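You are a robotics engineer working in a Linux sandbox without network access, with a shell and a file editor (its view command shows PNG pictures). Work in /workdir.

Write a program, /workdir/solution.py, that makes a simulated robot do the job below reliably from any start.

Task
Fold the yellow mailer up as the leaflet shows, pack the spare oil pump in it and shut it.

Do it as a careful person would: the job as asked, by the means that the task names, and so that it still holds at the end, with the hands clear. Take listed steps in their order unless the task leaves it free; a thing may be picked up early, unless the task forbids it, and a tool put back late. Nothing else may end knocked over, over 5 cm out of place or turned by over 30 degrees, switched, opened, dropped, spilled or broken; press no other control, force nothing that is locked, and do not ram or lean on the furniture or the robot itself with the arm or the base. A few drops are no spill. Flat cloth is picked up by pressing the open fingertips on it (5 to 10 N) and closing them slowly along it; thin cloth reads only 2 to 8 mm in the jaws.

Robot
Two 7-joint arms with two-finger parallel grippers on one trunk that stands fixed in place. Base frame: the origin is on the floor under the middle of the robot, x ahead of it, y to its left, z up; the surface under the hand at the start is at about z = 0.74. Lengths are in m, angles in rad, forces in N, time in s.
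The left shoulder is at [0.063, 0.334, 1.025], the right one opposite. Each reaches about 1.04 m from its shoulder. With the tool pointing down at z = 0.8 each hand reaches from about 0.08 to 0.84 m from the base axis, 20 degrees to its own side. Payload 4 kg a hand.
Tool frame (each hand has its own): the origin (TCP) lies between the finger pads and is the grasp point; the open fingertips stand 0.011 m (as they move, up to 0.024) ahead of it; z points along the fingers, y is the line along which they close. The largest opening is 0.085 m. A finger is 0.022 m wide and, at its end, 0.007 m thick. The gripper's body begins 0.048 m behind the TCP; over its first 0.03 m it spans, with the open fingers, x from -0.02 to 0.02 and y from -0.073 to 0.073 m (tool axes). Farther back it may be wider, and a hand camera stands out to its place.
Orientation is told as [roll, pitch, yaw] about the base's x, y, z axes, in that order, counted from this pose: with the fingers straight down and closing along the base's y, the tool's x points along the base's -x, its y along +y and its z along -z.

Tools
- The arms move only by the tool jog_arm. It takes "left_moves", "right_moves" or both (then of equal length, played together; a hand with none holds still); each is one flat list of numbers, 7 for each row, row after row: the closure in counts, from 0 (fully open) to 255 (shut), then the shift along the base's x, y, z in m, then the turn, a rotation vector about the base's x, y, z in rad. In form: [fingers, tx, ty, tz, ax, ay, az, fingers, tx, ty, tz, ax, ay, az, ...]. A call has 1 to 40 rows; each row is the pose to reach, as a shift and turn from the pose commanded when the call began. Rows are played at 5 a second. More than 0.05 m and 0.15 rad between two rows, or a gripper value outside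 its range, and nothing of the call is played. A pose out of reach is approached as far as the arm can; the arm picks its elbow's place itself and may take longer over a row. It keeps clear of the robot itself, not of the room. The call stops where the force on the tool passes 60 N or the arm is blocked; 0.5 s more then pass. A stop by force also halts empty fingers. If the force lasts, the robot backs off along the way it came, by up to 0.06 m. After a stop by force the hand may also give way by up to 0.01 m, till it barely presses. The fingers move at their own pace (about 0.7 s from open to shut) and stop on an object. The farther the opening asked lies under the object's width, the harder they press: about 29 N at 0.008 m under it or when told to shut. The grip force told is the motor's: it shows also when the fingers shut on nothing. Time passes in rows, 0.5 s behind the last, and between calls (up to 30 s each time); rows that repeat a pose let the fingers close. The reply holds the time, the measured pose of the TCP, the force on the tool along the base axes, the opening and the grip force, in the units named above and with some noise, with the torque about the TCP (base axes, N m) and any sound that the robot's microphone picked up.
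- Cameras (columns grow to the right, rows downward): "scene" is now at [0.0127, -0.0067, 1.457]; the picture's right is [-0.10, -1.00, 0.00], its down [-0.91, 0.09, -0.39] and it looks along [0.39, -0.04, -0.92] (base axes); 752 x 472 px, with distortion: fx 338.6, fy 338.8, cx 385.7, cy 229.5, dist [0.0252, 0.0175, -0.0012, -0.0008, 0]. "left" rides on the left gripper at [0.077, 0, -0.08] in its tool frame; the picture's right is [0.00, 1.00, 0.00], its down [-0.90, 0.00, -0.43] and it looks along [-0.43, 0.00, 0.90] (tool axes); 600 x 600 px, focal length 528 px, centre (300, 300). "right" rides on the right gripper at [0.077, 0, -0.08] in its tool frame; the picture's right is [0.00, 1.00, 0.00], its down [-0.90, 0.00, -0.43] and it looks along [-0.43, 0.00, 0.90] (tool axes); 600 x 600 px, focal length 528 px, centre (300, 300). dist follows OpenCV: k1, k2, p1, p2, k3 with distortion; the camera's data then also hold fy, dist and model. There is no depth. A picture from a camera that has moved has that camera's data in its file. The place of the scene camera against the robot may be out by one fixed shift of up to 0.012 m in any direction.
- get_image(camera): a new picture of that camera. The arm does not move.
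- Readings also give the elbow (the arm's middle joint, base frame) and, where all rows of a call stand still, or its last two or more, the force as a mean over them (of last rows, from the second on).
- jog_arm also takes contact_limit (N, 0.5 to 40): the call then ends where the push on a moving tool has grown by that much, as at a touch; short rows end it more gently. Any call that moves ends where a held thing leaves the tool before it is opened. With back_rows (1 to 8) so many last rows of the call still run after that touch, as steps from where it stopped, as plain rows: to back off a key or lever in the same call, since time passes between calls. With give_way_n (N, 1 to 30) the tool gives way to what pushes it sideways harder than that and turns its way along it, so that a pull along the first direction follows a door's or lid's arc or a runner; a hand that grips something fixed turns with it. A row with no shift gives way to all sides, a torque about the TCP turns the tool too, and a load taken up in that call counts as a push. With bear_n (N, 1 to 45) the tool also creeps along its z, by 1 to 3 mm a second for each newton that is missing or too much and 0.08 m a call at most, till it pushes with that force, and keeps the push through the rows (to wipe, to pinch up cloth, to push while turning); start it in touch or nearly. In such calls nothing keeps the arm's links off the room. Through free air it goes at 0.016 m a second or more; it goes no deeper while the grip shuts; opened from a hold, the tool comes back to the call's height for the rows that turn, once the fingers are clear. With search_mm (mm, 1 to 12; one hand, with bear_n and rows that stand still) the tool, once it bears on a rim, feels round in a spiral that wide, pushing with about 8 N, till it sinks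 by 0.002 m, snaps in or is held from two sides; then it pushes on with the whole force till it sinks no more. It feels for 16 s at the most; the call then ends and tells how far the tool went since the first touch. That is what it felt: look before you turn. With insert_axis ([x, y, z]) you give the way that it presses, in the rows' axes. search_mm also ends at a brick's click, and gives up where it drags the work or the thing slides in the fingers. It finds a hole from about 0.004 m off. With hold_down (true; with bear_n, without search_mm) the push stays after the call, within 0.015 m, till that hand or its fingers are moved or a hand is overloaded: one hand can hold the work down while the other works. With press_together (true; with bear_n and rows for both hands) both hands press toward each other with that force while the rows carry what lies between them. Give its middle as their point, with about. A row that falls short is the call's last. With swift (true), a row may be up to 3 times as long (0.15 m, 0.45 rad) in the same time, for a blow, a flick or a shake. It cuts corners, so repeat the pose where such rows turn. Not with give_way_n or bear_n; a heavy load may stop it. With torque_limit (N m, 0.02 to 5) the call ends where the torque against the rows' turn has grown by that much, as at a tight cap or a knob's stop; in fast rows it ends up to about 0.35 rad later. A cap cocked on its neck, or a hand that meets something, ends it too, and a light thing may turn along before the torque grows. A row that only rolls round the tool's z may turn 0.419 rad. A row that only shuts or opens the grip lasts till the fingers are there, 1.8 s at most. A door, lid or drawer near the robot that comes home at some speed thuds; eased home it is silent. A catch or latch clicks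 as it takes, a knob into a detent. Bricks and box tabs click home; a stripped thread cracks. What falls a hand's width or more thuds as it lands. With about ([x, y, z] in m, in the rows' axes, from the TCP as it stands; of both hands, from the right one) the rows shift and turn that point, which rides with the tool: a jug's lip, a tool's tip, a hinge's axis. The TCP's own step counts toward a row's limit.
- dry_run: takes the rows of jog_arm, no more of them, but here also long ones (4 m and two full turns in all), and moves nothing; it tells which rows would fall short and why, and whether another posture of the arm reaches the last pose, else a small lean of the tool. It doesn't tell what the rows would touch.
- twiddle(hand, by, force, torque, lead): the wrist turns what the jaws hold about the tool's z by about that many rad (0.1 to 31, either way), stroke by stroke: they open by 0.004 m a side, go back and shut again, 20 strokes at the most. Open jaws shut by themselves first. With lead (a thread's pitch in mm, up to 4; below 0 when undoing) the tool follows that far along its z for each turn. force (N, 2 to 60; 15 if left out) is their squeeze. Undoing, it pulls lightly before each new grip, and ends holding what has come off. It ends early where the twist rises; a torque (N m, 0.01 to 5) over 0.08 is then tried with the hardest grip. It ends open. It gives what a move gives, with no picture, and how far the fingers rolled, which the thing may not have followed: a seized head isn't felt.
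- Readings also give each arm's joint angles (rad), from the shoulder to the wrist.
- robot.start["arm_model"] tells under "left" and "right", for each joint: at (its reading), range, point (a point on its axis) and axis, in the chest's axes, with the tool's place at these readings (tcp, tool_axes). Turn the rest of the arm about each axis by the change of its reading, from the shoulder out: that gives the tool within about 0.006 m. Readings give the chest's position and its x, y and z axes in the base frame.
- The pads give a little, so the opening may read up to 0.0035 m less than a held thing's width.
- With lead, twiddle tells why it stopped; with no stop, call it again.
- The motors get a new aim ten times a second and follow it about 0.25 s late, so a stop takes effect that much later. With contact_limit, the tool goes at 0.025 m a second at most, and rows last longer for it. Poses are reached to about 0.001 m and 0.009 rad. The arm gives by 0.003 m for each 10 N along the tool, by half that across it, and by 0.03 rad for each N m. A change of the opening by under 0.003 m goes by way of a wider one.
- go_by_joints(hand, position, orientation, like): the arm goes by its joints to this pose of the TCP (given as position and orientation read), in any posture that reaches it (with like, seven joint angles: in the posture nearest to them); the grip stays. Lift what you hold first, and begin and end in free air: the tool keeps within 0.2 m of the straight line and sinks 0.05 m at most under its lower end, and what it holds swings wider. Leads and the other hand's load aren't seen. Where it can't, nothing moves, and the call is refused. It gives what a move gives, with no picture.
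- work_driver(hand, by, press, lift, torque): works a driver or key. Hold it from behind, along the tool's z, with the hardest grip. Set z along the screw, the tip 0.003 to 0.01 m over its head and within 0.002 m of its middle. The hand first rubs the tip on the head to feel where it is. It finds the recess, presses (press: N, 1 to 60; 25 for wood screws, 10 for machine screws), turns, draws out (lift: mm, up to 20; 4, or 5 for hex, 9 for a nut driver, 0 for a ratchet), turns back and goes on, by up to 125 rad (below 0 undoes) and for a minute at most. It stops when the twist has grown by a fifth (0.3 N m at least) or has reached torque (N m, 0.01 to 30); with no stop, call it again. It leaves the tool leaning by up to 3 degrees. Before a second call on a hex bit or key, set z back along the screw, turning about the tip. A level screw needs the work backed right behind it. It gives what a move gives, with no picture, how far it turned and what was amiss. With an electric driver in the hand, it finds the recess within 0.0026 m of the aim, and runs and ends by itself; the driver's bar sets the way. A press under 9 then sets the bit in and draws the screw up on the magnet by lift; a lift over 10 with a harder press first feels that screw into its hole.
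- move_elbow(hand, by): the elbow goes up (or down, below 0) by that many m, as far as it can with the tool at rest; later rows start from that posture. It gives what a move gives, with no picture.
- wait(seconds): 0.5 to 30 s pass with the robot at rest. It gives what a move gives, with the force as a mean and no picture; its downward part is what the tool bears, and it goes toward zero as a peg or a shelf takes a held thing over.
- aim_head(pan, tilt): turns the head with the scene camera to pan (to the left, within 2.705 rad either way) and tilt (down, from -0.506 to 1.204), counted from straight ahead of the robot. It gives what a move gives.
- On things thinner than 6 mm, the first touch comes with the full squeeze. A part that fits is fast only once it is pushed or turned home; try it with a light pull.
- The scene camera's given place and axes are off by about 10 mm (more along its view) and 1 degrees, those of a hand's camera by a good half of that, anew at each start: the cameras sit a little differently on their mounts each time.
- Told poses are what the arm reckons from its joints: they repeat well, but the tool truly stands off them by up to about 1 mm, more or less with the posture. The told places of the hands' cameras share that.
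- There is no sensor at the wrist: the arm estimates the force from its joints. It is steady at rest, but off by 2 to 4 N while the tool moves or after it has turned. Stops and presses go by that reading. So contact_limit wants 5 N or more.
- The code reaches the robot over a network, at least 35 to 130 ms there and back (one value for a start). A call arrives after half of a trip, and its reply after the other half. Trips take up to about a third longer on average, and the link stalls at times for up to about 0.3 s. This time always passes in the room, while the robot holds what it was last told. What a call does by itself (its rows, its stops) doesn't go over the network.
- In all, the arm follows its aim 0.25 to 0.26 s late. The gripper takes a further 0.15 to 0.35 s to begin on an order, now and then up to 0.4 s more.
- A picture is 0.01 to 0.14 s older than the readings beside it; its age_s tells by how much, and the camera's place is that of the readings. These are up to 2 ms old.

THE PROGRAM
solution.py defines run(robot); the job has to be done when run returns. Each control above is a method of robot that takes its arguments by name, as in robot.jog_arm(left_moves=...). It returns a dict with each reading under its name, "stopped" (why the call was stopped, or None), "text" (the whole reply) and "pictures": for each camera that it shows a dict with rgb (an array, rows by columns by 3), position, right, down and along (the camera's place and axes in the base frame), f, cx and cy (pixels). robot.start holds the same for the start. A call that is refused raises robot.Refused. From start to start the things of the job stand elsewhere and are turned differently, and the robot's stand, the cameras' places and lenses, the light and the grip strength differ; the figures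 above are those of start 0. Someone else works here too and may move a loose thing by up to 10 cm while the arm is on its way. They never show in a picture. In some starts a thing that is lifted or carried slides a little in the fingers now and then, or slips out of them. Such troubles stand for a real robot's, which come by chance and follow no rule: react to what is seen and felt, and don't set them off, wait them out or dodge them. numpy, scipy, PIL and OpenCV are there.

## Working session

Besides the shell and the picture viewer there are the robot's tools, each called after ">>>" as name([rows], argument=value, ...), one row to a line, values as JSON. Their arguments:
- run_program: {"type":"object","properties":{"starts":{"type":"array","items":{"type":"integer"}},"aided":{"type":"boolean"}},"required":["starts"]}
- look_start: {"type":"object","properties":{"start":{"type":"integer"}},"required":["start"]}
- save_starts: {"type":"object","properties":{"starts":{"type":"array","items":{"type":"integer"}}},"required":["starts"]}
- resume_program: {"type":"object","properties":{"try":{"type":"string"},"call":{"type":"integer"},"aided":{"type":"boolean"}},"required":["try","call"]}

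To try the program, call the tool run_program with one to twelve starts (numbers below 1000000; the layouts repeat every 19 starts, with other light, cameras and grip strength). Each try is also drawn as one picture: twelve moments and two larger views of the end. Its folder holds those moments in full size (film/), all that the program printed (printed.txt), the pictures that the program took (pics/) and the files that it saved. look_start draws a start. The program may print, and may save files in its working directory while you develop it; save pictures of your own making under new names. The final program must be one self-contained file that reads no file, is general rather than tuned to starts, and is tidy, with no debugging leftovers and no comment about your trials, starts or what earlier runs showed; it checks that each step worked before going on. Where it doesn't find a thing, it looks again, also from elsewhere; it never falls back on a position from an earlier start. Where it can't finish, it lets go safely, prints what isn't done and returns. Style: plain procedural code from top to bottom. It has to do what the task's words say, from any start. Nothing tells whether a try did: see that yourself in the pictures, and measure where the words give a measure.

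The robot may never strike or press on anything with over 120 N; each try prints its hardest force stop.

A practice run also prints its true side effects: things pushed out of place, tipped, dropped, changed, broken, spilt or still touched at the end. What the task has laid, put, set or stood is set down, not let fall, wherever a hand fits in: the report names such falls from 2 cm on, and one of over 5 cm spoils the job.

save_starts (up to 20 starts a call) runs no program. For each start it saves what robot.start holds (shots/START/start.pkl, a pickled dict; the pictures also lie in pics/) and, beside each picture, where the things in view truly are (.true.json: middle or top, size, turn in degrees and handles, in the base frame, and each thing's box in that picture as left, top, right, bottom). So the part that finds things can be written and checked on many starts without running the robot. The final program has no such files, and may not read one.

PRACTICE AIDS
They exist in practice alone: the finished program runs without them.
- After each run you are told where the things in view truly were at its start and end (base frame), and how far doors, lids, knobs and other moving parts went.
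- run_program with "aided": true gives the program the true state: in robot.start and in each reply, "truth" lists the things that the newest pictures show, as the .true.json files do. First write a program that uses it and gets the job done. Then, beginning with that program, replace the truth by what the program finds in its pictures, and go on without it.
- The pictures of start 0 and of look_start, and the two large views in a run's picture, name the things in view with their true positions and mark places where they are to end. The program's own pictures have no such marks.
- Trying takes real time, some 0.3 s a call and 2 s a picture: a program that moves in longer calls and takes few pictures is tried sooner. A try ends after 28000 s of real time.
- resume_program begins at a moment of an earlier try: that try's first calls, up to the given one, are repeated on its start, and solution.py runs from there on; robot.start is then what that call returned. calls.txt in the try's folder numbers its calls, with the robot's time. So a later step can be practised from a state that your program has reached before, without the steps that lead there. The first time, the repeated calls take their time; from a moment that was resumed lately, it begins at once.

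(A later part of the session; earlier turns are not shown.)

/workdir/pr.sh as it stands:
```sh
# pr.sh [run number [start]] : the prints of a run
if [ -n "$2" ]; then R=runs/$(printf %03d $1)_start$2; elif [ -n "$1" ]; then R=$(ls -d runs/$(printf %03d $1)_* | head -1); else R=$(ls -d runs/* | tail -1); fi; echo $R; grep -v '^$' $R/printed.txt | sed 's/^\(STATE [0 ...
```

>>> run_program(starts=[43,46,49,55,38,42,47,53,54], aided=true)

```text
start 43: the program ran to its end; ended at 1004 s after 400 calls; force stops 0; side effects: none; picture: runs/067_start43/film.png
truly, at the start (base frame, m): yellow mailer middle [0.438, 0.119, 0.741], turned -78.0 degrees; spare oil pump middle [0.431, -0.166, 0.757], turned -113.0 degrees; yellow mailer inside top [0.442, 0.12, 0.743], turned -78.0 degrees; yellow mailer left lid wing middle [0.581, 0.25, 0.741], turned to 0.0 degrees (shut 90.0, open 0.0); yellow mailer left back ear middle [0.495, 0.244, 0.741], turned to 0.0 degrees (shut 90.0, open 0.0); yellow mailer right inner wall middle [0.476, -0.054, 0.741], turned to 0.0 degrees (shut 90.0, open 0.0); yellow mailer right wall top middle [0.469, -0.024, 0.741], turned to 0.0 degrees (shut 90.0, open 0.0); yellow mailer left wall top middle [0.407, 0.262, 0.741], turned to 0.0 degrees (shut 90.0, open 0.0); yellow mailer left inner wall middle [0.4, 0.292, 0.741], turned to 0.0 degrees (shut 90.0, open 0.0); yellow mailer left outer wall middle [0.413, 0.232, 0.741], turned to -0.0 degrees (shut 90.0, open 0.0); yellow mailer right outer wall middle [0.463, 0.006, 0.741], turned to -0.0 degrees (shut 90.0, open 0.0); yellow mailer right back ear middle [0.542, 0.029, 0.741], turned to 0.0 degrees (shut 90.0, open 0.0); yellow mailer lid middle [0.601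, 0.155, 0.741], turned to -0.0 degrees (shut 90.0, open 0.0); yellow mailer back wall middle [0.52, 0.137, 0.741], turned to -0.0 degrees (shut 90.0, open 0.0); yellow mailer tuck flap middle [0.678, 0.171, 0.741], turned to -0.0 degrees (shut 90.0, open 0.0); yellow mailer right front ear middle [0.381, -0.006, 0.741], turned to -0.0 degrees (shut 90.0, open 0.0)
truly, at the end (base frame, m): yellow mailer middle [0.46, 0.103, 0.741], turned 93.0 degrees; spare oil pump middle [0.461, 0.109, 0.76], turned -88.0 degrees; yellow mailer inside top [0.456, 0.103, 0.743], turned 93.0 degrees; yellow mailer right wall top middle [0.456, 0.189, 0.796], turned to 92.2 degrees (shut 90.0, open 0.0); yellow mailer left wall top middle [0.464, 0.018, 0.796], turned to 91.8 degrees (shut 90.0, open 0.0); yellow mailer right outer wall middle [0.456, 0.192, 0.769], turned to 89.5 degrees (shut 90.0, open 0.0); yellow mailer right lid wing middle [0.457, 0.179, 0.774], turned to 94.0 degrees (shut 90.0, open 0.0); yellow mailer right inner wall middle [0.456, 0.185, 0.769], turned to 87.0 degrees (shut 90.0, open 0.0); yellow mailer left outer wall middle [0.464, 0.015, 0.769], turned to 89.5 degrees (shut 90.0, open 0.0); yellow mailer left back ear middle [0.433, 0.017, 0.767], turned to 89.5 degrees (shut 90.0, open 0.0); yellow mailer left lid wing middle [0.463, 0.028, 0.774], turned to 93.1 degrees (shut 90.0, open 0.0); yellow mailer left inner wall middle [0.464, 0.022, 0.769], turned to 87.4 degrees (shut 90.0, open 0.0); yellow mailer left front ear middle [0.497, 0.02, 0.769], turned to 89.5 degrees (shut 90.0, open 0.0); yellow mailer lid middle [0.46, 0.103, 0.794], turned to 91.1 degrees (shut 90.0, open 0.0); yellow mailer back wall middle [0.404, 0.101, 0.769],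 turned to 91.4 degrees (shut 90.0, open 0.0); yellow mailer tuck flap middle [0.514, 0.106, 0.768], turned to 88.4 degrees (shut 90.0, open 0.0)
truly, parts that move: yellow mailer left lid wing turns from 90 (shut) to 0 (open) degrees: 0 at the start, 0 to 157.5 on the way, 93.1 at the end; yellow mailer left back ear turns from 90 (shut) to 0 (open) degrees: 0 at the start, -27.8 to 149.7 on the way, 89.5 at the end; yellow mailer right inner wall turns from 90 (shut) to 0 (open) degrees: 0 at the start, 0 to 109.4 on the way, 87 at the end; yellow mailer right wall top turns from 90 (shut) to 0 (open) degrees: 0 at the start, -0.8 to 98.1 on the way, 92.2 at the end; yellow mailer left wall top turns from 90 (shut) to 0 (open) degrees: 0 at the start, -0.1 to 98.1 on the way, 91.8 at the end; yellow mailer left inner wall turns from 90 (shut) to 0 (open) degrees: 0 at the start, 0 to 109.3 on the way, 87.4 at the end; yellow mailer left outer wall turns from 90 (shut) to 0 (open) degrees: -0 at the start, -0.1 to 90.5 on the way, 89.5 at the end; yellow mailer right outer wall turns from 90 (shut) to 0 (open) degrees: -0 at the start, -0.1 to 90.5 on the way, 89.5 at the end

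start 46: the program ran to its end; ended at 1031 s after 427 calls; force stops 0; side effects: none; picture: runs/067_start46/film.png
truly, at the start (base frame, m): yellow mailer middle [0.498, 0.207, 0.741], turned 8.0 degrees; spare oil pump middle [0.492, -0.207, 0.757], turned 56.0 degrees; yellow mailer inside top [0.497, 0.211, 0.743], turned 8.0 degrees; yellow mailer right lid wing middle [0.57, 0.387, 0.741], turned to 0.0 degrees (shut 90.0, open 0.0); yellow mailer right back ear middle [0.595, 0.305, 0.741], turned to 0.0 degrees (shut 90.0, open 0.0); yellow mailer lid middle [0.474, 0.372, 0.741], turned to -0.0 degrees (shut 90.0, open 0.0); yellow mailer back wall middle [0.486, 0.29, 0.741], turned to -0.0 degrees (shut 90.0, open 0.0); yellow mailer tuck flap middle [0.462, 0.45, 0.741], turned to -0.0 degrees (shut 90.0, open 0.0); yellow mailer right outer wall middle [0.613, 0.224, 0.741], turned to -0.0 degrees (shut 90.0, open 0.0); yellow mailer right wall top middle [0.643, 0.229, 0.741], turned to 0.0 degrees (shut 90.0, open 0.0); yellow mailer right inner wall middle [0.673, 0.233, 0.741], turned to 0.0 degrees (shut 90.0, open 0.0); yellow mailer left lid wing middle [0.378, 0.359, 0.741], turned to 0.0 degrees (shut 90.0, open 0.0); yellow mailer left back ear middle [0.377, 0.273, 0.741], turned to 0.0 degrees (shut 90.0, open 0.0); yellow mailer right front ear middle [0.619, 0.141, 0.741], turned to -0.0 degrees (shut 90.0, open 0.0); yellow mailer front wall middle [0.51, 0.124, 0.741], turned to 0.0 degrees (shut 90.0, open 0.0); yellow mailer left outer wall middle [0.383, 0.19, 0.741], turned to -0.0 degrees (shut 90.0, open 0.0)
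truly, at the end (base frame, m): yellow mailer middle [0.454, 0.129, 0.741], turned 92.0 degrees; spare oil pump middle [0.453, 0.136, 0.76], turned 92.0 degrees; yellow mailer inside top [0.45, 0.129, 0.743], turned 92.0 degrees; yellow mailer right wall top middle [0.451, 0.214, 0.796], turned to 92.4 degrees (shut 90.0, open 0.0); yellow mailer right outer wall middle [0.45, 0.217, 0.769], turned to 89.5 degrees (shut 90.0, open 0.0); yellow mailer right lid wing middle [0.451, 0.205, 0.774], turned to 90.6 degrees (shut 90.0, open 0.0); yellow mailer right inner wall middle [0.451, 0.21, 0.769], turned to 86.8 degrees (shut 90.0, open 0.0); yellow mailer right front ear middle [0.484, 0.215, 0.769], turned to 89.5 degrees (shut 90.0, open 0.0); yellow mailer left wall top middle [0.457, 0.044, 0.796], turned to 91.3 degrees (shut 90.0, open 0.0); yellow mailer lid middle [0.453, 0.129, 0.794], turned to 91.1 degrees (shut 90.0, open 0.0); yellow mailer left outer wall middle [0.457, 0.04, 0.769], turned to 89.5 degrees (shut 90.0, open 0.0); yellow mailer left back ear middle [0.426, 0.043, 0.767], turned to 89.5 degrees (shut 90.0, open 0.0); yellow mailer left inner wall middle [0.457, 0.047, 0.769], turned to 87.9 degrees (shut 90.0, open 0.0); yellow mailer left lid wing middle [0.456, 0.053, 0.774], turned to 93.7 degrees (shut 90.0, open 0.0); yellow mailer left front ear middle [0.49, 0.045, 0.769], turned to 89.5 degrees (shut 90.0, open 0.0); yellow mailer back wall middle [0.398, 0.127, 0.769], turned to 91.4 degrees (shut 90.0, open 0.0)
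truly, parts that move: yellow mailer right lid wing turns from 90 (shut) to 0 (open) degrees: 0 at the start, 0 to 153.3 on the way, 90.6 at the end; yellow mailer right back ear turns from 90 (shut) to 0 (open) degrees: 0 at the start, -27.9 to 151.3 on the way, 89.5 at the end; yellow mailer lid turns from 90 (shut) to 0 (open) degrees: -0 at the start, -1.6 to 91.1 on the way, 91.1 at the end; yellow mailer back wall turns from 90 (shut) to 0 (open) degrees: -0 at the start, -0.1 to 148.2 on the way, 91.4 at the end; yellow mailer tuck flap turns from 90 (shut) to 0 (open) degrees: -0 at the start, -6.3 to 119.4 on the way, 88.4 at the end; yellow mailer right outer wall turns from 90 (shut) to 0 (open) degrees: -0 at the start, -0.1 to 90.5 on the way, 89.5 at the end; yellow mailer right wall top turns from 90 (shut) to 0 (open) degrees: 0 at the start, -0.9 to 97.8 on the way, 92.4 at the end; yellow mailer right inner wall turns from 90 (shut) to 0 (open) degrees: 0 at the start, 0 to 109.4 on the way, 86.8 at the end

start 49: the program ran to its end; ended at 941 s after 390 calls; force stops 0; side effects: none; picture: runs/067_start49/film.png
truly, at the start (base frame, m): yellow mailer middle [0.475, 0.185, 0.741], turned -62.0 degrees; spare oil pump middle [0.549, -0.187, 0.757], turned 76.0 degrees; yellow mailer inside top [0.478, 0.187, 0.743], turned -62.0 degrees; yellow mailer left back ear middle [0.497, 0.321, 0.741], turned to 0.0 degrees (shut 90.0, open 0.0); yellow mailer left lid wing middle [0.578, 0.349, 0.741], turned to 0.0 degrees (shut 90.0, open 0.0); yellow mailer left wall top middle [0.407, 0.315, 0.741], turned to 0.0 degrees (shut 90.0, open 0.0); yellow mailer left inner wall middle [0.393, 0.342, 0.741], turned to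 0.0 degrees (shut 90.0, open 0.0); yellow mailer left outer wall middle [0.421, 0.288, 0.741], turned to -0.0 degrees (shut 90.0, open 0.0); yellow mailer back wall middle [0.549, 0.224, 0.741], turned to -0.0 degrees (shut 90.0, open 0.0); yellow mailer lid middle [0.622, 0.262, 0.741], turned to -0.0 degrees (shut 90.0, open 0.0); yellow mailer right front ear middle [0.453, 0.05, 0.741], turned to -0.0 degrees (shut 90.0, open 0.0); yellow mailer tuck flap middle [0.692, 0.299, 0.741], turned to -0.0 degrees (shut 90.0, open 0.0); yellow mailer left front ear middle [0.351, 0.244, 0.741], turned to -0.0 degrees (shut 90.0, open 0.0); yellow mailer right inner wall middle [0.557, 0.028, 0.741], turned to 0.0 degrees (shut 90.0, open 0.0); yellow mailer right wall top middle [0.543, 0.055, 0.741], turned to 0.0 degrees (shut 90.0, open 0.0); yellow mailer right outer wall middle [0.529, 0.082, 0.741], turned to -0.0 degrees (shut 90.0, open 0.0)
truly, at the end (base frame, m): yellow mailer middle [0.455, 0.106, 0.741], turned 93.0 degrees; spare oil pump middle [0.456, 0.1, 0.76], turned -87.0 degrees; yellow mailer inside top [0.451, 0.106, 0.743], turned 93.0 degrees; yellow mailer right wall top middle [0.45, 0.191, 0.796], turned to 93.0 degrees (shut 90.0, open 0.0); yellow mailer right outer wall middle [0.45, 0.195, 0.769], turned to 89.5 degrees (shut 90.0, open 0.0); yellow mailer left wall top middle [0.46, 0.021, 0.796], turned to 92.0 degrees (shut 90.0, open 0.0); yellow mailer right lid wing middle [0.451, 0.182, 0.774], turned to 93.5 degrees (shut 90.0, open 0.0); yellow mailer right inner wall middle [0.45, 0.188, 0.769], turned to 86.2 degrees (shut 90.0, open 0.0); yellow mailer left outer wall middle [0.46, 0.018, 0.769], turned to 89.5 degrees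 (shut 90.0, open 0.0); yellow mailer left back ear middle [0.429, 0.02, 0.767], turned to 89.5 degrees (shut 90.0, open 0.0); yellow mailer left lid wing middle [0.459, 0.03, 0.774], turned to 90.8 degrees (shut 90.0, open 0.0); yellow mailer left inner wall middle [0.459, 0.025, 0.769], turned to 87.3 degrees (shut 90.0, open 0.0); yellow mailer left front ear middle [0.493, 0.023, 0.769], turned to 89.5 degrees (shut 90.0, open 0.0); yellow mailer lid middle [0.455, 0.106, 0.794], turned to 91.1 degrees (shut 90.0, open 0.0); yellow mailer back wall middle [0.399, 0.103, 0.769], turned to 91.4 degrees (shut 90.0, open 0.0); yellow mailer tuck flap middle [0.509, 0.109, 0.768], turned to 88.4 degrees (shut 90.0, open 0.0)
truly, parts that move: yellow mailer left back ear turns from 90 (shut) to 0 (open) degrees: 0 at the start, -27.8 to 149.9 on the way, 89.5 at the end; yellow mailer left lid wing turns from 90 (shut) to 0 (open) degrees: 0 at the start, 0 to 153.8 on the way, 90.8 at the end; yellow mailer left wall top turns from 90 (shut) to 0 (open) degrees: 0 at the start, -0.2 to 98.1 on the way, 92 at the end; yellow mailer left inner wall turns from 90 (shut) to 0 (open) degrees: 0 at the start, 0 to 109.1 on the way, 87.3 at the end; yellow mailer left outer wall turns from 90 (shut) to 0 (open) degrees: -0 at the start, -0.1 to 90.5 on the way, 89.5 at the end; yellow mailer back wall turns from 90 (shut) to 0 (open) degrees: -0 at the start, -0.1 to 148.1 on the way, 91.4 at the end; yellow mailer lid turns from 90 (shut) to 0 (open) degrees: -0 at the start, -0.6 to 91.1 on the way, 91.1 at the end; yellow mailer right front ear turns from 90 (shut) to 0 (open) degrees: -0 at the start, -29.1 to 147.5 on the way, 89.5 at the end

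start 55: the program ran to its end; ended at 968 s after 397 calls; force stops 0; side effects: none; picture: runs/067_start55/film.png
truly, at the start (base frame, m): yellow mailer middle [0.515, 0.211, 0.741], turned -120.0 degrees; spare oil pump middle [0.535, -0.096, 0.757], turned -139.0 degrees; yellow mailer inside top [0.519, 0.209, 0.743], turned -120.0 degrees; yellow mailer left front ear middle [0.499, 0.347, 0.741], turned to -0.0 degrees (shut 90.0, open 0.0); yellow mailer left wall top middle [0.589, 0.338, 0.741], turned to 0.0 degrees (shut 90.0, open 0.0); yellow mailer left outer wall middle [0.574, 0.311, 0.741], turned to -0.0 degrees (shut 90.0, open 0.0); yellow mailer front wall middle [0.443, 0.253, 0.741], turned to 0.0 degrees (shut 90.0, open 0.0); yellow mailer left inner wall middle [0.605, 0.364, 0.741], turned to 0.0 degrees (shut 90.0, open 0.0); yellow mailer left back ear middle [0.642, 0.264, 0.741], turned to 0.0 degrees (shut 90.0, open 0.0); yellow mailer right front ear middle [0.388, 0.158, 0.741], turned to -0.0 degrees (shut 90.0, open 0.0); yellow mailer back wall middle [0.588, 0.169, 0.741], turned to -0.0 degrees (shut 90.0, open 0.0); yellow mailer right outer wall middle [0.457, 0.111, 0.741], turned to -0.0 degrees (shut 90.0, open 0.0); yellow mailer left lid wing middle [0.709, 0.21, 0.741], turned to 0.0 degrees (shut 90.0, open 0.0); yellow mailer right wall top middle [0.441, 0.084, 0.741], turned to 0.0 degrees (shut 90.0, open 0.0)
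truly, at the end (base frame, m): yellow mailer middle [0.45, 0.123, 0.741], turned 93.0 degrees; spare oil pump middle [0.45, 0.125, 0.76], turned -88.0 degrees; yellow mailer inside top [0.446, 0.122, 0.743], turned 93.0 degrees; yellow mailer right wall top middle [0.446, 0.208, 0.796], turned to 92.1 degrees (shut 90.0, open 0.0); yellow mailer right outer wall middle [0.446, 0.211, 0.769], turned to 89.5 degrees (shut 90.0, open 0.0); yellow mailer right lid wing middle [0.447, 0.199, 0.774], turned to 91.0 degrees (shut 90.0, open 0.0); yellow mailer right inner wall middle [0.446, 0.204, 0.769], turned to 87.2 degrees (shut 90.0, open 0.0); yellow mailer left wall top middle [0.454, 0.037, 0.796], turned to 92.0 degrees (shut 90.0, open 0.0); yellow mailer lid middle [0.45, 0.123, 0.794], turned to 91.1 degrees (shut 90.0, open 0.0); yellow mailer left outer wall middle [0.454, 0.034, 0.769], turned to 89.5 degrees (shut 90.0, open 0.0); yellow mailer left back ear middle [0.423, 0.036, 0.767], turned to 89.5 degrees (shut 90.0, open 0.0); yellow mailer left inner wall middle [0.454, 0.041, 0.769], turned to 87.2 degrees (shut 90.0, open 0.0); yellow mailer left lid wing middle [0.453, 0.046, 0.774], turned to 92.4 degrees (shut 90.0, open 0.0); yellow mailer left front ear middle [0.487, 0.039, 0.769], turned to 89.5 degrees (shut 90.0, open 0.0); yellow mailer back wall middle [0.394, 0.12, 0.769], turned to 91.4 degrees (shut 90.0, open 0.0); yellow mailer tuck flap middle [0.504, 0.125, 0.768], turned to 88.4 degrees (shut 90.0, open 0.0)
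truly, parts that move: yellow mailer left front ear turns from 90 (shut) to 0 (open) degrees: -0 at the start, -30.8 to 150.1 on the way, 89.5 at the end; yellow mailer left wall top turns from 90 (shut) to 0 (open) degrees: 0 at the start, -0.1 to 98.3 on the way, 92 at the end; yellow mailer left outer wall turns from 90 (shut) to 0 (open) degrees: -0 at the start, -0.1 to 90.5 on the way, 89.5 at the end; yellow mailer front wall turns from 90 (shut) to 0 (open) degrees: 0 at the start, 0 to 147.5 on the way, 87.2 at the end; yellow mailer left inner wall turns from 90 (shut) to 0 (open) degrees: 0 at the start, 0 to 105 on the way, 87.2 at the end; yellow mailer left back ear turns from 90 (shut) to 0 (open) degrees: 0 at the start, -27.8 to 149.7 on the way, 89.5 at the end; yellow mailer right front ear turns from 90 (shut) to 0 (open) degrees: -0 at the start, -30.8 to 148.1 on the way, 89.5 at the end; yellow mailer back wall turns from 90 (shut) to 0 (open) degrees: -0 at the start, -0.1 to 148.1 on the way, 91.4 at the end

start 38: the program ran to its end; ended at 949 s after 386 calls; force stops 0; side effects: none; picture: runs/067_start38/film.png
truly, at the start (base frame, m): yellow mailer middle [0.459, 0.181, 0.741], turned -92.0 degrees; spare oil pump middle [0.448, -0.183, 0.757], turned 137.0 degrees; yellow mailer inside top [0.463, 0.181, 0.743], turned -92.0 degrees; yellow mailer right inner wall middle [0.451, 0.004, 0.741], turned to 0.0 degrees (shut 90.0, open 0.0); yellow mailer right wall top middle [0.452, 0.035, 0.741], turned to 0.0 degrees (shut 90.0, open 0.0); yellow mailer right back ear middle [0.537, 0.068, 0.741], turned to 0.0 degrees (shut 90.0, open 0.0); yellow mailer right outer wall middle [0.454, 0.065, 0.741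], turned to -0.0 degrees (shut 90.0, open 0.0); yellow mailer right lid wing middle [0.622, 0.077, 0.741], turned to 0.0 degrees (shut 90.0, open 0.0); yellow mailer left inner wall middle [0.466, 0.358, 0.741], turned to 0.0 degrees (shut 90.0, open 0.0); yellow mailer left wall top middle [0.465, 0.328, 0.741], turned to 0.0 degrees (shut 90.0, open 0.0); yellow mailer left outer wall middle [0.464, 0.297, 0.741], turned to -0.0 degrees (shut 90.0, open 0.0); yellow mailer left back ear middle [0.546, 0.287, 0.741], turned to 0.0 degrees (shut 90.0, open 0.0); yellow mailer right front ear middle [0.371, 0.075, 0.741], turned to -0.0 degrees (shut 90.0, open 0.0); yellow mailer left front ear middle [0.381, 0.295, 0.741], turned to -0.0 degrees (shut 90.0, open 0.0); yellow mailer left lid wing middle [0.63, 0.271, 0.741], turned to 0.0 degrees (shut 90.0, open 0.0); yellow mailer back wall middle [0.543, 0.178, 0.741], turned to -0.0 degrees (shut 90.0, open 0.0)
truly, at the end (base frame, m): yellow mailer middle [0.46, 0.103, 0.741], turned 91.0 degrees; spare oil pump middle [0.46, 0.1, 0.76], turned 91.0 degrees; yellow mailer inside top [0.456, 0.103, 0.743], turned 91.0 degrees; yellow mailer right wall top middle [0.459, 0.188, 0.796], turned to 92.5 degrees (shut 90.0, open 0.0); yellow mailer left wall top middle [0.461, 0.018, 0.796], turned to 92.1 degrees (shut 90.0, open 0.0); yellow mailer right outer wall middle [0.459, 0.191, 0.769], turned to 89.5 degrees (shut 90.0, open 0.0); yellow mailer right lid wing middle [0.459, 0.179, 0.774], turned to 93.3 degrees (shut 90.0, open 0.0); yellow mailer right inner wall middle [0.459, 0.184, 0.769], turned to 86.7 degrees (shut 90.0, open 0.0); yellow mailer right front ear middle [0.492, 0.188, 0.769], turned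 to 89.5 degrees (shut 90.0, open 0.0); yellow mailer left outer wall middle [0.461, 0.014, 0.769], turned to 89.5 degrees (shut 90.0, open 0.0); yellow mailer left back ear middle [0.43, 0.017, 0.767], turned to 89.5 degrees (shut 90.0, open 0.0); yellow mailer left inner wall middle [0.461, 0.021, 0.769], turned to 87.2 degrees (shut 90.0, open 0.0); yellow mailer left lid wing middle [0.461, 0.028, 0.774], turned to 95.7 degrees (shut 90.0, open 0.0); yellow mailer left front ear middle [0.494, 0.018, 0.769], turned to 89.5 degrees (shut 90.0, open 0.0); yellow mailer lid middle [0.46, 0.103, 0.794], turned to 91.1 degrees (shut 90.0, open 0.0); yellow mailer back wall middle [0.404, 0.102, 0.769], turned to 91.4 degrees (shut 90.0, open 0.0)
truly, parts that move: yellow mailer right inner wall turns from 90 (shut) to 0 (open) degrees: 0 at the start, 0 to 108.7 on the way, 86.7 at the end; yellow mailer right wall top turns from 90 (shut) to 0 (open) degrees: 0 at the start, -0.8 to 98.1 on the way, 92.5 at the end; yellow mailer right back ear turns from 90 (shut) to 0 (open) degrees: 0 at the start, -27.9 to 151 on the way, 89.5 at the end; yellow mailer right outer wall turns from 90 (shut) to 0 (open) degrees: -0 at the start, -0.1 to 90.5 on the way, 89.5 at the end; yellow mailer right lid wing turns from 90 (shut) to 0 (open) degrees: 0 at the start, 0 to 157.8 on the way, 93.3 at the end; yellow mailer left inner wall turns from 90 (shut) to 0 (open) degrees: 0 at the start, 0 to 109.1 on the way, 87.2 at the end; yellow mailer left wall top turns from 90 (shut) to 0 (open) degrees: 0 at the start, 0 to 98.5 on the way, 92.1 at the end; yellow mailer left outer wall turns from 90 (shut) to 0 (open) degrees: -0 at the start, -0.1 to 90.5 on the way, 89.5 at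 the end

start 42: the program ran to its end; ended at 977 s after 397 calls; force stops 0; side effects: none; picture: runs/067_start42/film.png
truly, at the start (base frame, m): yellow mailer middle [0.61, 0.159, 0.741], turned -25.0 degrees; spare oil pump middle [0.545, -0.043, 0.757], turned 34.0 degrees; yellow mailer inside top [0.612, 0.163, 0.743], turned -25.0 degrees; yellow mailer left lid wing middle [0.595, 0.352, 0.741], turned to 0.0 degrees (shut 90.0, open 0.0); yellow mailer left back ear middle [0.547, 0.281, 0.741], turned to 0.0 degrees (shut 90.0, open 0.0); yellow mailer left inner wall middle [0.45, 0.235, 0.741], turned to 0.0 degrees (shut 90.0, open 0.0); yellow mailer left wall top middle [0.478, 0.222, 0.741], turned to 0.0 degrees (shut 90.0, open 0.0); yellow mailer left outer wall middle [0.506, 0.209, 0.741], turned to -0.0 degrees (shut 90.0, open 0.0); yellow mailer lid middle [0.682, 0.309, 0.741], turned to -0.0 degrees (shut 90.0, open 0.0); yellow mailer back wall middle [0.647, 0.235, 0.741], turned to -0.0 degrees (shut 90.0, open 0.0); yellow mailer left front ear middle [0.476, 0.132, 0.741], turned to -0.0 degrees (shut 90.0, open 0.0); yellow mailer tuck flap middle [0.716, 0.38, 0.741], turned to -0.0 degrees (shut 90.0, open 0.0); yellow mailer front wall middle [0.574, 0.083, 0.741], turned to 0.0 degrees (shut 90.0, open 0.0); yellow mailer right lid wing middle [0.77, 0.269, 0.741], turned to 0.0 degrees (shut 90.0, open 0.0); yellow mailer right back ear middle [0.745, 0.186, 0.741], turned to 0.0 degrees (shut 90.0, open 0.0); yellow mailer right front ear middle [0.674, 0.037, 0.741], turned to -0.0 degrees (shut 90.0, open 0.0)
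truly, at the end (base frame, m): yellow mailer middle [0.461, 0.153, 0.741], turned 91.0 degrees; spare oil pump middle [0.461, 0.16, 0.76], turned 91.0 degrees; yellow mailer inside top [0.457, 0.153, 0.743], turned 91.0 degrees; yellow mailer right wall top middle [0.459, 0.238, 0.796], turned to 93.0 degrees (shut 90.0, open 0.0); yellow mailer right outer wall middle [0.459, 0.241, 0.769], turned to 89.5 degrees (shut 90.0, open 0.0); yellow mailer right lid wing middle [0.459, 0.228, 0.774], turned to 94.2 degrees (shut 90.0, open 0.0); yellow mailer right inner wall middle [0.459, 0.234, 0.769], turned to 86.2 degrees (shut 90.0, open 0.0); yellow mailer lid middle [0.46, 0.153, 0.794], turned to 91.1 degrees (shut 90.0, open 0.0); yellow mailer back wall middle [0.405, 0.152, 0.769], turned to 91.4 degrees (shut 90.0, open 0.0); yellow mailer tuck flap middle [0.515, 0.154, 0.768], turned to 88.4 degrees (shut 90.0, open 0.0); yellow mailer front wall middle [0.518, 0.154, 0.769], turned to 87.3 degrees (shut 90.0, open 0.0); yellow mailer left wall top middle [0.462, 0.068, 0.796], turned to 92.0 degrees (shut 90.0, open 0.0); yellow mailer left outer wall middle [0.462, 0.064, 0.769], turned to 89.5 degrees (shut 90.0, open 0.0); yellow mailer left back ear middle [0.431, 0.067, 0.767], turned to 89.5 degrees (shut 90.0, open 0.0); yellow mailer left inner wall middle [0.462, 0.071, 0.769], turned to 87.3 degrees (shut 90.0, open 0.0); yellow mailer left lid wing middle [0.462, 0.077, 0.774], turned to 93.5 degrees (shut 90.0, open 0.0)
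truly, parts that move: yellow mailer left lid wing turns from 90 (shut) to 0 (open) degrees: 0 at the start, 0 to 158 on the way, 93.5 at the end; yellow mailer left back ear turns from 90 (shut) to 0 (open) degrees: 0 at the start, -27.1 to 149.3 on the way, 89.5 at the end; yellow mailer left inner wall turns from 90 (shut) to 0 (open) degrees: 0 at the start, 0 to 109 on the way, 87.3 at the end; yellow mailer left wall top turns from 90 (shut) to 0 (open) degrees: 0 at the start, -0.1 to 98 on the way, 92 at the end; yellow mailer left outer wall turns from 90 (shut) to 0 (open) degrees: -0 at the start, -0.1 to 90.5 on the way, 89.5 at the end; yellow mailer lid turns from 90 (shut) to 0 (open) degrees: -0 at the start, -2.4 to 91.1 on the way, 91.1 at the end; yellow mailer back wall turns from 90 (shut) to 0 (open) degrees: -0 at the start, -0.1 to 147.5 on the way, 91.4 at the end; yellow mailer left front ear turns from 90 (shut) to 0 (open) degrees: -0 at the start, -28.9 to 149.6 on the way, 89.5 at the end

start 47: the program ran to its end; ended at 965 s after 400 calls; force stops 0; side effects: none; picture: runs/067_start47/film.png
truly, at the start (base frame, m): yellow mailer middle [0.408, 0.146, 0.741], turned -54.0 degrees; spare oil pump middle [0.353, -0.083, 0.757], turned 8.0 degrees; yellow mailer inside top [0.411, 0.149, 0.743], turned -54.0 degrees; yellow mailer left lid wing middle [0.487, 0.323, 0.741], turned to 0.0 degrees (shut 90.0, open 0.0); yellow mailer tuck flap middle [0.606, 0.291, 0.741], turned to -0.0 degrees (shut 90.0, open 0.0); yellow mailer lid middle [0.543, 0.244, 0.741], turned to -0.0 degrees (shut 90.0, open 0.0); yellow mailer left back ear middle [0.411, 0.284, 0.741], turned to 0.0 degrees (shut 90.0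, open 0.0); yellow mailer back wall middle [0.476, 0.196, 0.741], turned to -0.0 degrees (shut 90.0, open 0.0); yellow mailer right lid wing middle [0.601, 0.166, 0.741], turned to 0.0 degrees (shut 90.0, open 0.0); mailer leaflet middle [0.757, 0.133, 0.873], turned -94.0 degrees; yellow mailer right back ear middle [0.54, 0.106, 0.741], turned to 0.0 degrees (shut 90.0, open 0.0); yellow mailer left outer wall middle [0.34, 0.24, 0.741], turned to -0.0 degrees (shut 90.0, open 0.0); yellow mailer left wall top middle [0.322, 0.265, 0.741], turned to 0.0 degrees (shut 90.0, open 0.0); yellow mailer right front ear middle [0.406, 0.009, 0.741], turned to -0.0 degrees (shut 90.0, open 0.0); yellow mailer right inner wall middle [0.512, 0.003, 0.741], turned to 0.0 degrees (shut 90.0, open 0.0); yellow mailer right wall top middle [0.495, 0.028, 0.741], turned to 0.0 degrees (shut 90.0, open 0.0)
truly, at the end (base frame, m): yellow mailer middle [0.456, 0.105, 0.741], turned 93.0 degrees; spare oil pump middle [0.456, 0.099, 0.76], turned -88.0 degrees; yellow mailer inside top [0.452, 0.105, 0.743], turned 93.0 degrees; yellow mailer right wall top middle [0.452, 0.19, 0.796], turned to 93.0 degrees (shut 90.0, open 0.0); yellow mailer right outer wall middle [0.452, 0.194, 0.769], turned to 89.5 degrees (shut 90.0, open 0.0); yellow mailer left wall top middle [0.46, 0.02, 0.796], turned to 92.0 degrees (shut 90.0, open 0.0); yellow mailer right lid wing middle [0.453, 0.181, 0.774], turned to 93.0 degrees (shut 90.0, open 0.0); yellow mailer right inner wall middle [0.453, 0.187, 0.769], turned to 86.3 degrees (shut 90.0, open 0.0); yellow mailer left outer wall middle [0.46, 0.017, 0.769], turned to 89.5 degrees (shut 90.0, open 0.0); yellow mailer left back ear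 middle [0.429, 0.019, 0.767], turned to 89.5 degrees (shut 90.0, open 0.0); yellow mailer left inner wall middle [0.46, 0.024, 0.769], turned to 87.2 degrees (shut 90.0, open 0.0); yellow mailer left lid wing middle [0.46, 0.03, 0.774], turned to 93.3 degrees (shut 90.0, open 0.0); yellow mailer left front ear middle [0.493, 0.022, 0.769], turned to 89.5 degrees (shut 90.0, open 0.0); yellow mailer lid middle [0.456, 0.105, 0.794], turned to 91.1 degrees (shut 90.0, open 0.0); yellow mailer back wall middle [0.4, 0.103, 0.769], turned to 91.4 degrees (shut 90.0, open 0.0); yellow mailer tuck flap middle [0.51, 0.108, 0.768], turned to 88.4 degrees (shut 90.0, open 0.0)
truly, parts that move: yellow mailer left lid wing turns from 90 (shut) to 0 (open) degrees: 0 at the start, 0 to 157.7 on the way, 93.3 at the end; yellow mailer tuck flap turns from 90 (shut) to 0 (open) degrees: -0 at the start, -5.2 to 120.3 on the way, 88.4 at the end; yellow mailer lid turns from 90 (shut) to 0 (open) degrees: -0 at the start, -2.4 to 91.1 on the way, 91.1 at the end; yellow mailer left back ear turns from 90 (shut) to 0 (open) degrees: 0 at the start, -28.6 to 153 on the way, 89.5 at the end; yellow mailer back wall turns from 90 (shut) to 0 (open) degrees: -0 at the start, -0.1 to 148.4 on the way, 91.4 at the end; yellow mailer right lid wing turns from 90 (shut) to 0 (open) degrees: 0 at the start, 0 to 157.8 on the way, 93 at the end; yellow mailer right back ear turns from 90 (shut) to 0 (open) degrees: 0 at the start, -28.6 to 150.7 on the way, 89.5 at the end; yellow mailer left outer wall turns from 90 (shut) to 0 (open) degrees: -0 at the start, -0.1 to 90.5 on the way, 89.5 at the end

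start 53: the program ran to its end; ended at 995 s after 401 calls; force stops 0; side effects: none; picture: runs/067_start53/film.png
truly, at the start (base frame, m): yellow mailer middle [0.502, 0.141, 0.741], turned -147.0 degrees; spare oil pump middle [0.402, -0.05, 0.757], turned 71.0 degrees; yellow mailer inside top [0.504, 0.138, 0.743], turned -147.0 degrees; yellow mailer left front ear middle [0.549, 0.27, 0.741], turned to -0.0 degrees (shut 90.0, open 0.0); yellow mailer front wall middle [0.457, 0.212, 0.741], turned to 0.0 degrees (shut 90.0, open 0.0); yellow mailer right inner wall middle [0.353, 0.045, 0.741], turned to 0.0 degrees (shut 90.0, open 0.0); yellow mailer right back ear middle [0.454, 0.012, 0.741], turned to 0.0 degrees (shut 90.0, open 0.0); yellow mailer right wall top middle [0.378, 0.062, 0.741], turned to 0.0 degrees (shut 90.0, open 0.0); yellow mailer left outer wall middle [0.599, 0.204, 0.741], turned to -0.0 degrees (shut 90.0, open 0.0); yellow mailer right outer wall middle [0.404, 0.078, 0.741], turned to -0.0 degrees (shut 90.0, open 0.0); yellow mailer left wall top middle [0.625, 0.221, 0.741], turned to 0.0 degrees (shut 90.0, open 0.0); yellow mailer right lid wing middle [0.511, -0.052, 0.741], turned to 0.0 degrees (shut 90.0, open 0.0); yellow mailer left inner wall middle [0.651, 0.237, 0.741], turned to 0.0 degrees (shut 90.0, open 0.0); yellow mailer right front ear middle [0.365, 0.151, 0.741], turned to -0.0 degrees (shut 90.0, open 0.0); yellow mailer left back ear middle [0.639, 0.131, 0.741], turned to 0.0 degrees (shut 90.0, open 0.0); yellow mailer back wall middle [0.547, 0.07, 0.741], turned to -0.0 degrees (shut 90.0, open 0.0)
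truly, at the end (base frame, m): yellow mailer middle [0.459, 0.128, 0.741], turned 92.0 degrees; spare oil pump middle [0.459, 0.135, 0.76], turned 92.0 degrees; yellow mailer inside top [0.455, 0.128, 0.743], turned 92.0 degrees; yellow mailer right wall top middle [0.456, 0.214, 0.796], turned to 92.3 degrees (shut 90.0, open 0.0); yellow mailer right outer wall middle [0.456, 0.217, 0.769], turned to 89.5 degrees (shut 90.0, open 0.0); yellow mailer right lid wing middle [0.457, 0.204, 0.774], turned to 93.8 degrees (shut 90.0, open 0.0); yellow mailer right inner wall middle [0.456, 0.21, 0.769], turned to 86.9 degrees (shut 90.0, open 0.0); yellow mailer left wall top middle [0.462, 0.043, 0.796], turned to 92.1 degrees (shut 90.0, open 0.0); yellow mailer lid middle [0.459, 0.128, 0.794], turned to 91.1 degrees (shut 90.0, open 0.0); yellow mailer left outer wall middle [0.463, 0.04, 0.769], turned to 89.5 degrees (shut 90.0, open 0.0); yellow mailer left back ear middle [0.431, 0.042, 0.767], turned to 89.5 degrees (shut 90.0, open 0.0); yellow mailer left inner wall middle [0.462, 0.047, 0.769], turned to 87.1 degrees (shut 90.0, open 0.0); yellow mailer left lid wing middle [0.462, 0.053, 0.774], turned to 92.8 degrees (shut 90.0, open 0.0); yellow mailer left front ear middle [0.495, 0.045, 0.769], turned to 89.5 degrees (shut 90.0, open 0.0); yellow mailer back wall middle [0.404, 0.126, 0.769], turned to 91.4 degrees (shut 90.0, open 0.0); yellow mailer tuck flap middle [0.513, 0.13, 0.768], turned to 88.4 degrees (shut 90.0, open 0.0)
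truly, parts that move: yellow mailer left front ear turns from 90 (shut) to 0 (open) degrees: -0 at the start, -27.9 to 149.5 on the way, 89.5 at the end; yellow mailer front wall turns from 90 (shut) to 0 (open) degrees: 0 at the start, 0 to 146.9 on the way, 87.2 at the end; yellow mailer right inner wall turns from 90 (shut) to 0 (open) degrees: 0 at the start, 0 to 108.1 on the way, 86.9 at the end; yellow mailer right back ear turns from 90 (shut) to 0 (open) degrees: 0 at the start, -27.8 to 150.3 on the way, 89.5 at the end; yellow mailer right wall top turns from 90 (shut) to 0 (open) degrees: 0 at the start, -0.8 to 97.9 on the way, 92.3 at the end; yellow mailer left outer wall turns from 90 (shut) to 0 (open) degrees: -0 at the start, -0.1 to 90.5 on the way, 89.5 at the end; yellow mailer right outer wall turns from 90 (shut) to 0 (open) degrees: -0 at the start, -0.1 to 90.5 on the way, 89.5 at the end; yellow mailer left wall top turns from 90 (shut) to 0 (open) degrees: 0 at the start, -0.5 to 98.2 on the way, 92.1 at the end

start 54: the program ran to its end; ended at 1023 s after 419 calls; force stops 0; side effects: none; picture: runs/067_start54/film.png
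truly, at the start (base frame, m): yellow mailer middle [0.501, 0.317, 0.741], turned 122.0 degrees; spare oil pump middle [0.628, -0.062, 0.757], turned 169.0 degrees; yellow mailer inside top [0.497, 0.315, 0.743], turned 122.0 degrees; yellow mailer right wall top middle [0.424, 0.442, 0.741], turned to 0.0 degrees (shut 90.0, open 0.0); yellow mailer right inner wall middle [0.408, 0.468, 0.741], turned to 0.0 degrees (shut 90.0, open 0.0); yellow mailer right outer wall middle [0.44, 0.416, 0.741], turned to -0.0 degrees (shut 90.0, open 0.0); yellow mailer right front ear middle [0.514, 0.454, 0.741], turned to -0.0 degrees (shut 90.0, open 0.0); yellow mailer right back ear middle [0.373, 0.367, 0.741], turned to 0.0 degrees (shut 90.0, open 0.0); yellow mailer front wall middle [0.572, 0.361, 0.741], turned to 0.0 degrees (shut 90.0, open 0.0); yellow mailer back wall middle [0.429, 0.273, 0.741], turned to -0.0 degrees (shut 90.0, open 0.0); yellow mailer right lid wing middle [0.307, 0.312, 0.741], turned to 0.0 degrees (shut 90.0, open 0.0); yellow mailer lid middle [0.359, 0.23, 0.741], turned to -0.0 degrees (shut 90.0, open 0.0); yellow mailer left outer wall middle [0.561, 0.218, 0.741], turned to -0.0 degrees (shut 90.0, open 0.0); yellow mailer left front ear middle [0.628, 0.267, 0.741], turned to -0.0 degrees (shut 90.0, open 0.0); yellow mailer left back ear middle [0.487, 0.18, 0.741], turned to 0.0 degrees (shut 90.0, open 0.0); yellow mailer tuck flap middle [0.292, 0.189, 0.741], turned to -0.0 degrees (shut 90.0, open 0.0)
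truly, at the end (base frame, m): yellow mailer middle [0.444, 0.151, 0.741], turned 89.0 degrees; spare oil pump middle [0.444, 0.148, 0.76], turned 90.0 degrees; yellow mailer inside top [0.44, 0.151, 0.743], turned 89.0 degrees; yellow mailer right wall top middle [0.445, 0.236, 0.796], turned to 92.2 degrees (shut 90.0, open 0.0); yellow mailer right outer wall middle [0.445, 0.239, 0.769], turned to 89.5 degrees (shut 90.0, open 0.0); yellow mailer right lid wing middle [0.445, 0.228, 0.774], turned to 89.3 degrees (shut 90.0, open 0.0); yellow mailer right inner wall middle [0.445, 0.232, 0.769], turned to 87.0 degrees (shut 90.0, open 0.0); yellow mailer lid middle [0.443, 0.151, 0.794], turned to 91.1 degrees (shut 90.0, open 0.0); yellow mailer back wall middle [0.388, 0.151, 0.769], turned to 91.4 degrees (shut 90.0, open 0.0); yellow mailer left wall top middle [0.443, 0.065, 0.796], turned to 92.1 degrees (shut 90.0, open 0.0); yellow mailer tuck flap middle [0.498, 0.15, 0.768], turned to 88.4 degrees (shut 90.0, open 0.0); yellow mailer front wall middle [0.501, 0.15, 0.769], turned to 87.4 degrees (shut 90.0, open 0.0); yellow mailer left outer wall middle [0.443, 0.062, 0.769], turned to 89.5 degrees (shut 90.0, open 0.0); yellow mailer left back ear middle [0.412, 0.066, 0.767], turned to 89.5 degrees (shut 90.0, open 0.0); yellow mailer left front ear middle [0.475, 0.065, 0.769], turned to 89.5 degrees (shut 90.0, open 0.0); yellow mailer left inner wall middle [0.443, 0.069, 0.769], turned to 87.2 degrees (shut 90.0, open 0.0)
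truly, parts that move: yellow mailer right wall top turns from 90 (shut) to 0 (open) degrees: 0 at the start, -0.8 to 97.9 on the way, 92.2 at the end; yellow mailer right inner wall turns from 90 (shut) to 0 (open) degrees: 0 at the start, 0 to 109.6 on the way, 87 at the end; yellow mailer right outer wall turns from 90 (shut) to 0 (open) degrees: -0 at the start, -0.1 to 90.5 on the way, 89.5 at the end; yellow mailer right front ear turns from 90 (shut) to 0 (open) degrees: -0 at the start, -33.8 to 152.2 on the way, 89.5 at the end; yellow mailer right back ear turns from 90 (shut) to 0 (open) degrees: 0 at the start, -27.9 to 152.2 on the way, 89.5 at the end; yellow mailer front wall turns from 90 (shut) to 0 (open) degrees: 0 at the start, 0 to 148.2 on the way, 87.4 at the end; yellow mailer back wall turns from 90 (shut) to 0 (open) degrees: -0 at the start, -0.1 to 148.2 on the way, 91.4 at the end; yellow mailer right lid wing turns from 90 (shut) to 0 (open) degrees: 0 at the start, 0 to 151.3 on the way, 89.3 at the end
```

```bash
cd /workdir; for s in 43 46 49 55 38 42 47 53 54; do echo "## $s"; W=170 sh pr.sh 67 $s | grep -v -E "^ ?(fit|STATE|pump \[|folds|heights|room)" | grep -E "STOPPED|again|DRIFT|REFUSED|DONE|: " | grep -v "changed by as much" | cut -c1-170; done
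```

```text
## 43
move the pump aside: the pump has moved
 STOPPED #300 stopped in row 14 (right hand): the held thing left the tool; the commanded pose is now the measured one
pack the pump: the pump slipped out of the fingers
 STOPPED #301 stopped in row 1 (right hand): the held thing left the tool; the commanded pose is now the measured one
DONE 1003.8
## 46
 again #241 t=603 | d [-1.8, -0.1, 0.1] | L [1, 4, 6] R [4, 4, -6] r gap 9.2 f 26
 again #245 t=609 liw=106 lwt=74 | d [-1.8, 0.2, 0.1] | L [1, 3, 6] R [5, 5, -4] r gap 9.7 f 28
 again #249 t=615 liw=105 lwt=75 | d [-1.8, -0.1, 0.1] | L [2, 2, 5] R [5, 4, -5] r gap 9.7 f 26
 again #253 t=621 liw=103 lwt=77 | d [-1.8, 0.2, 0.1] | L [2, 1, 6] R [6, 5, -5] r gap 9.7 f 27
fold the right side: the tabs do not click into their slots
 again #285 t=678 | d [-1.0, -0.2, 0.0] | L [2, 1, 4] R [5, 5, -5] r gap 9.7 f 16
DONE 1030.8
## 49
 again #244 t=592 liw=105 lwt=75 | d [-0.3, 0.2, -0.1] | L [1, -2, 1] R [1, -1, -1] r gap 9.6 f 8
 again #290 t=681 riw=102 rwt=79 | d [0.3, -0.1, 0.3] | L [1, -4, -1] R [1, -1, 0] l gap 9.6 f 8
DONE 941.2
## 55
 again #255 t=619 liw=103 lwt=78 | d [0.6, -0.2, 0.1] | L [1, 2, 2] R [0, 0, -2] r gap 9.7 f 13
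DONE 967.6
## 38
 again #243 t=597 liw=105 lwt=75 | d [0.4, -0.3, -0.2] | L [3, 3, 1] R [1, 1, 2] r gap 9.6 f 8
 STOPPED #379 stopped in row 4 (left hand): the held thing left the tool; the commanded pose is now the measured one
DONE 949.4
## 42
 again #255 t=624 | d [-1.0, 0.2, 0.3] | L [0, 8, 0] R [1, -1, -3] r gap 9.5 f 9
DONE 977.2
## 47
 again #254 t=610 liw=105 lwt=75 | d [-2.0, 0.1, -0.3] | L [5, -3, 5] R [0, -2, -1] r gap 9.6 f 21
 again #300 t=701 riw=104 rwt=76 | d [-0.4, -0.1, 0.2] | L [2, -2, 4] R [2, -3, -2] l gap 9.6 f 22
DONE 964.5
## 53
 again #255 t=639 liw=105 lwt=75 lid=0 | d [-1.2, 0.7, 0.5] | L [3, 0, 3] R [0, 0, -2] r gap 9.5 f 8
 again #301 t=732 riw=104 rwt=76 | d [-1.5, 0.2, 0.0] | L [2, 1, 2] R [-1, -1, 0] l gap 9.5 f 8
DONE 994.5
## 54
DONE 1022.9
```

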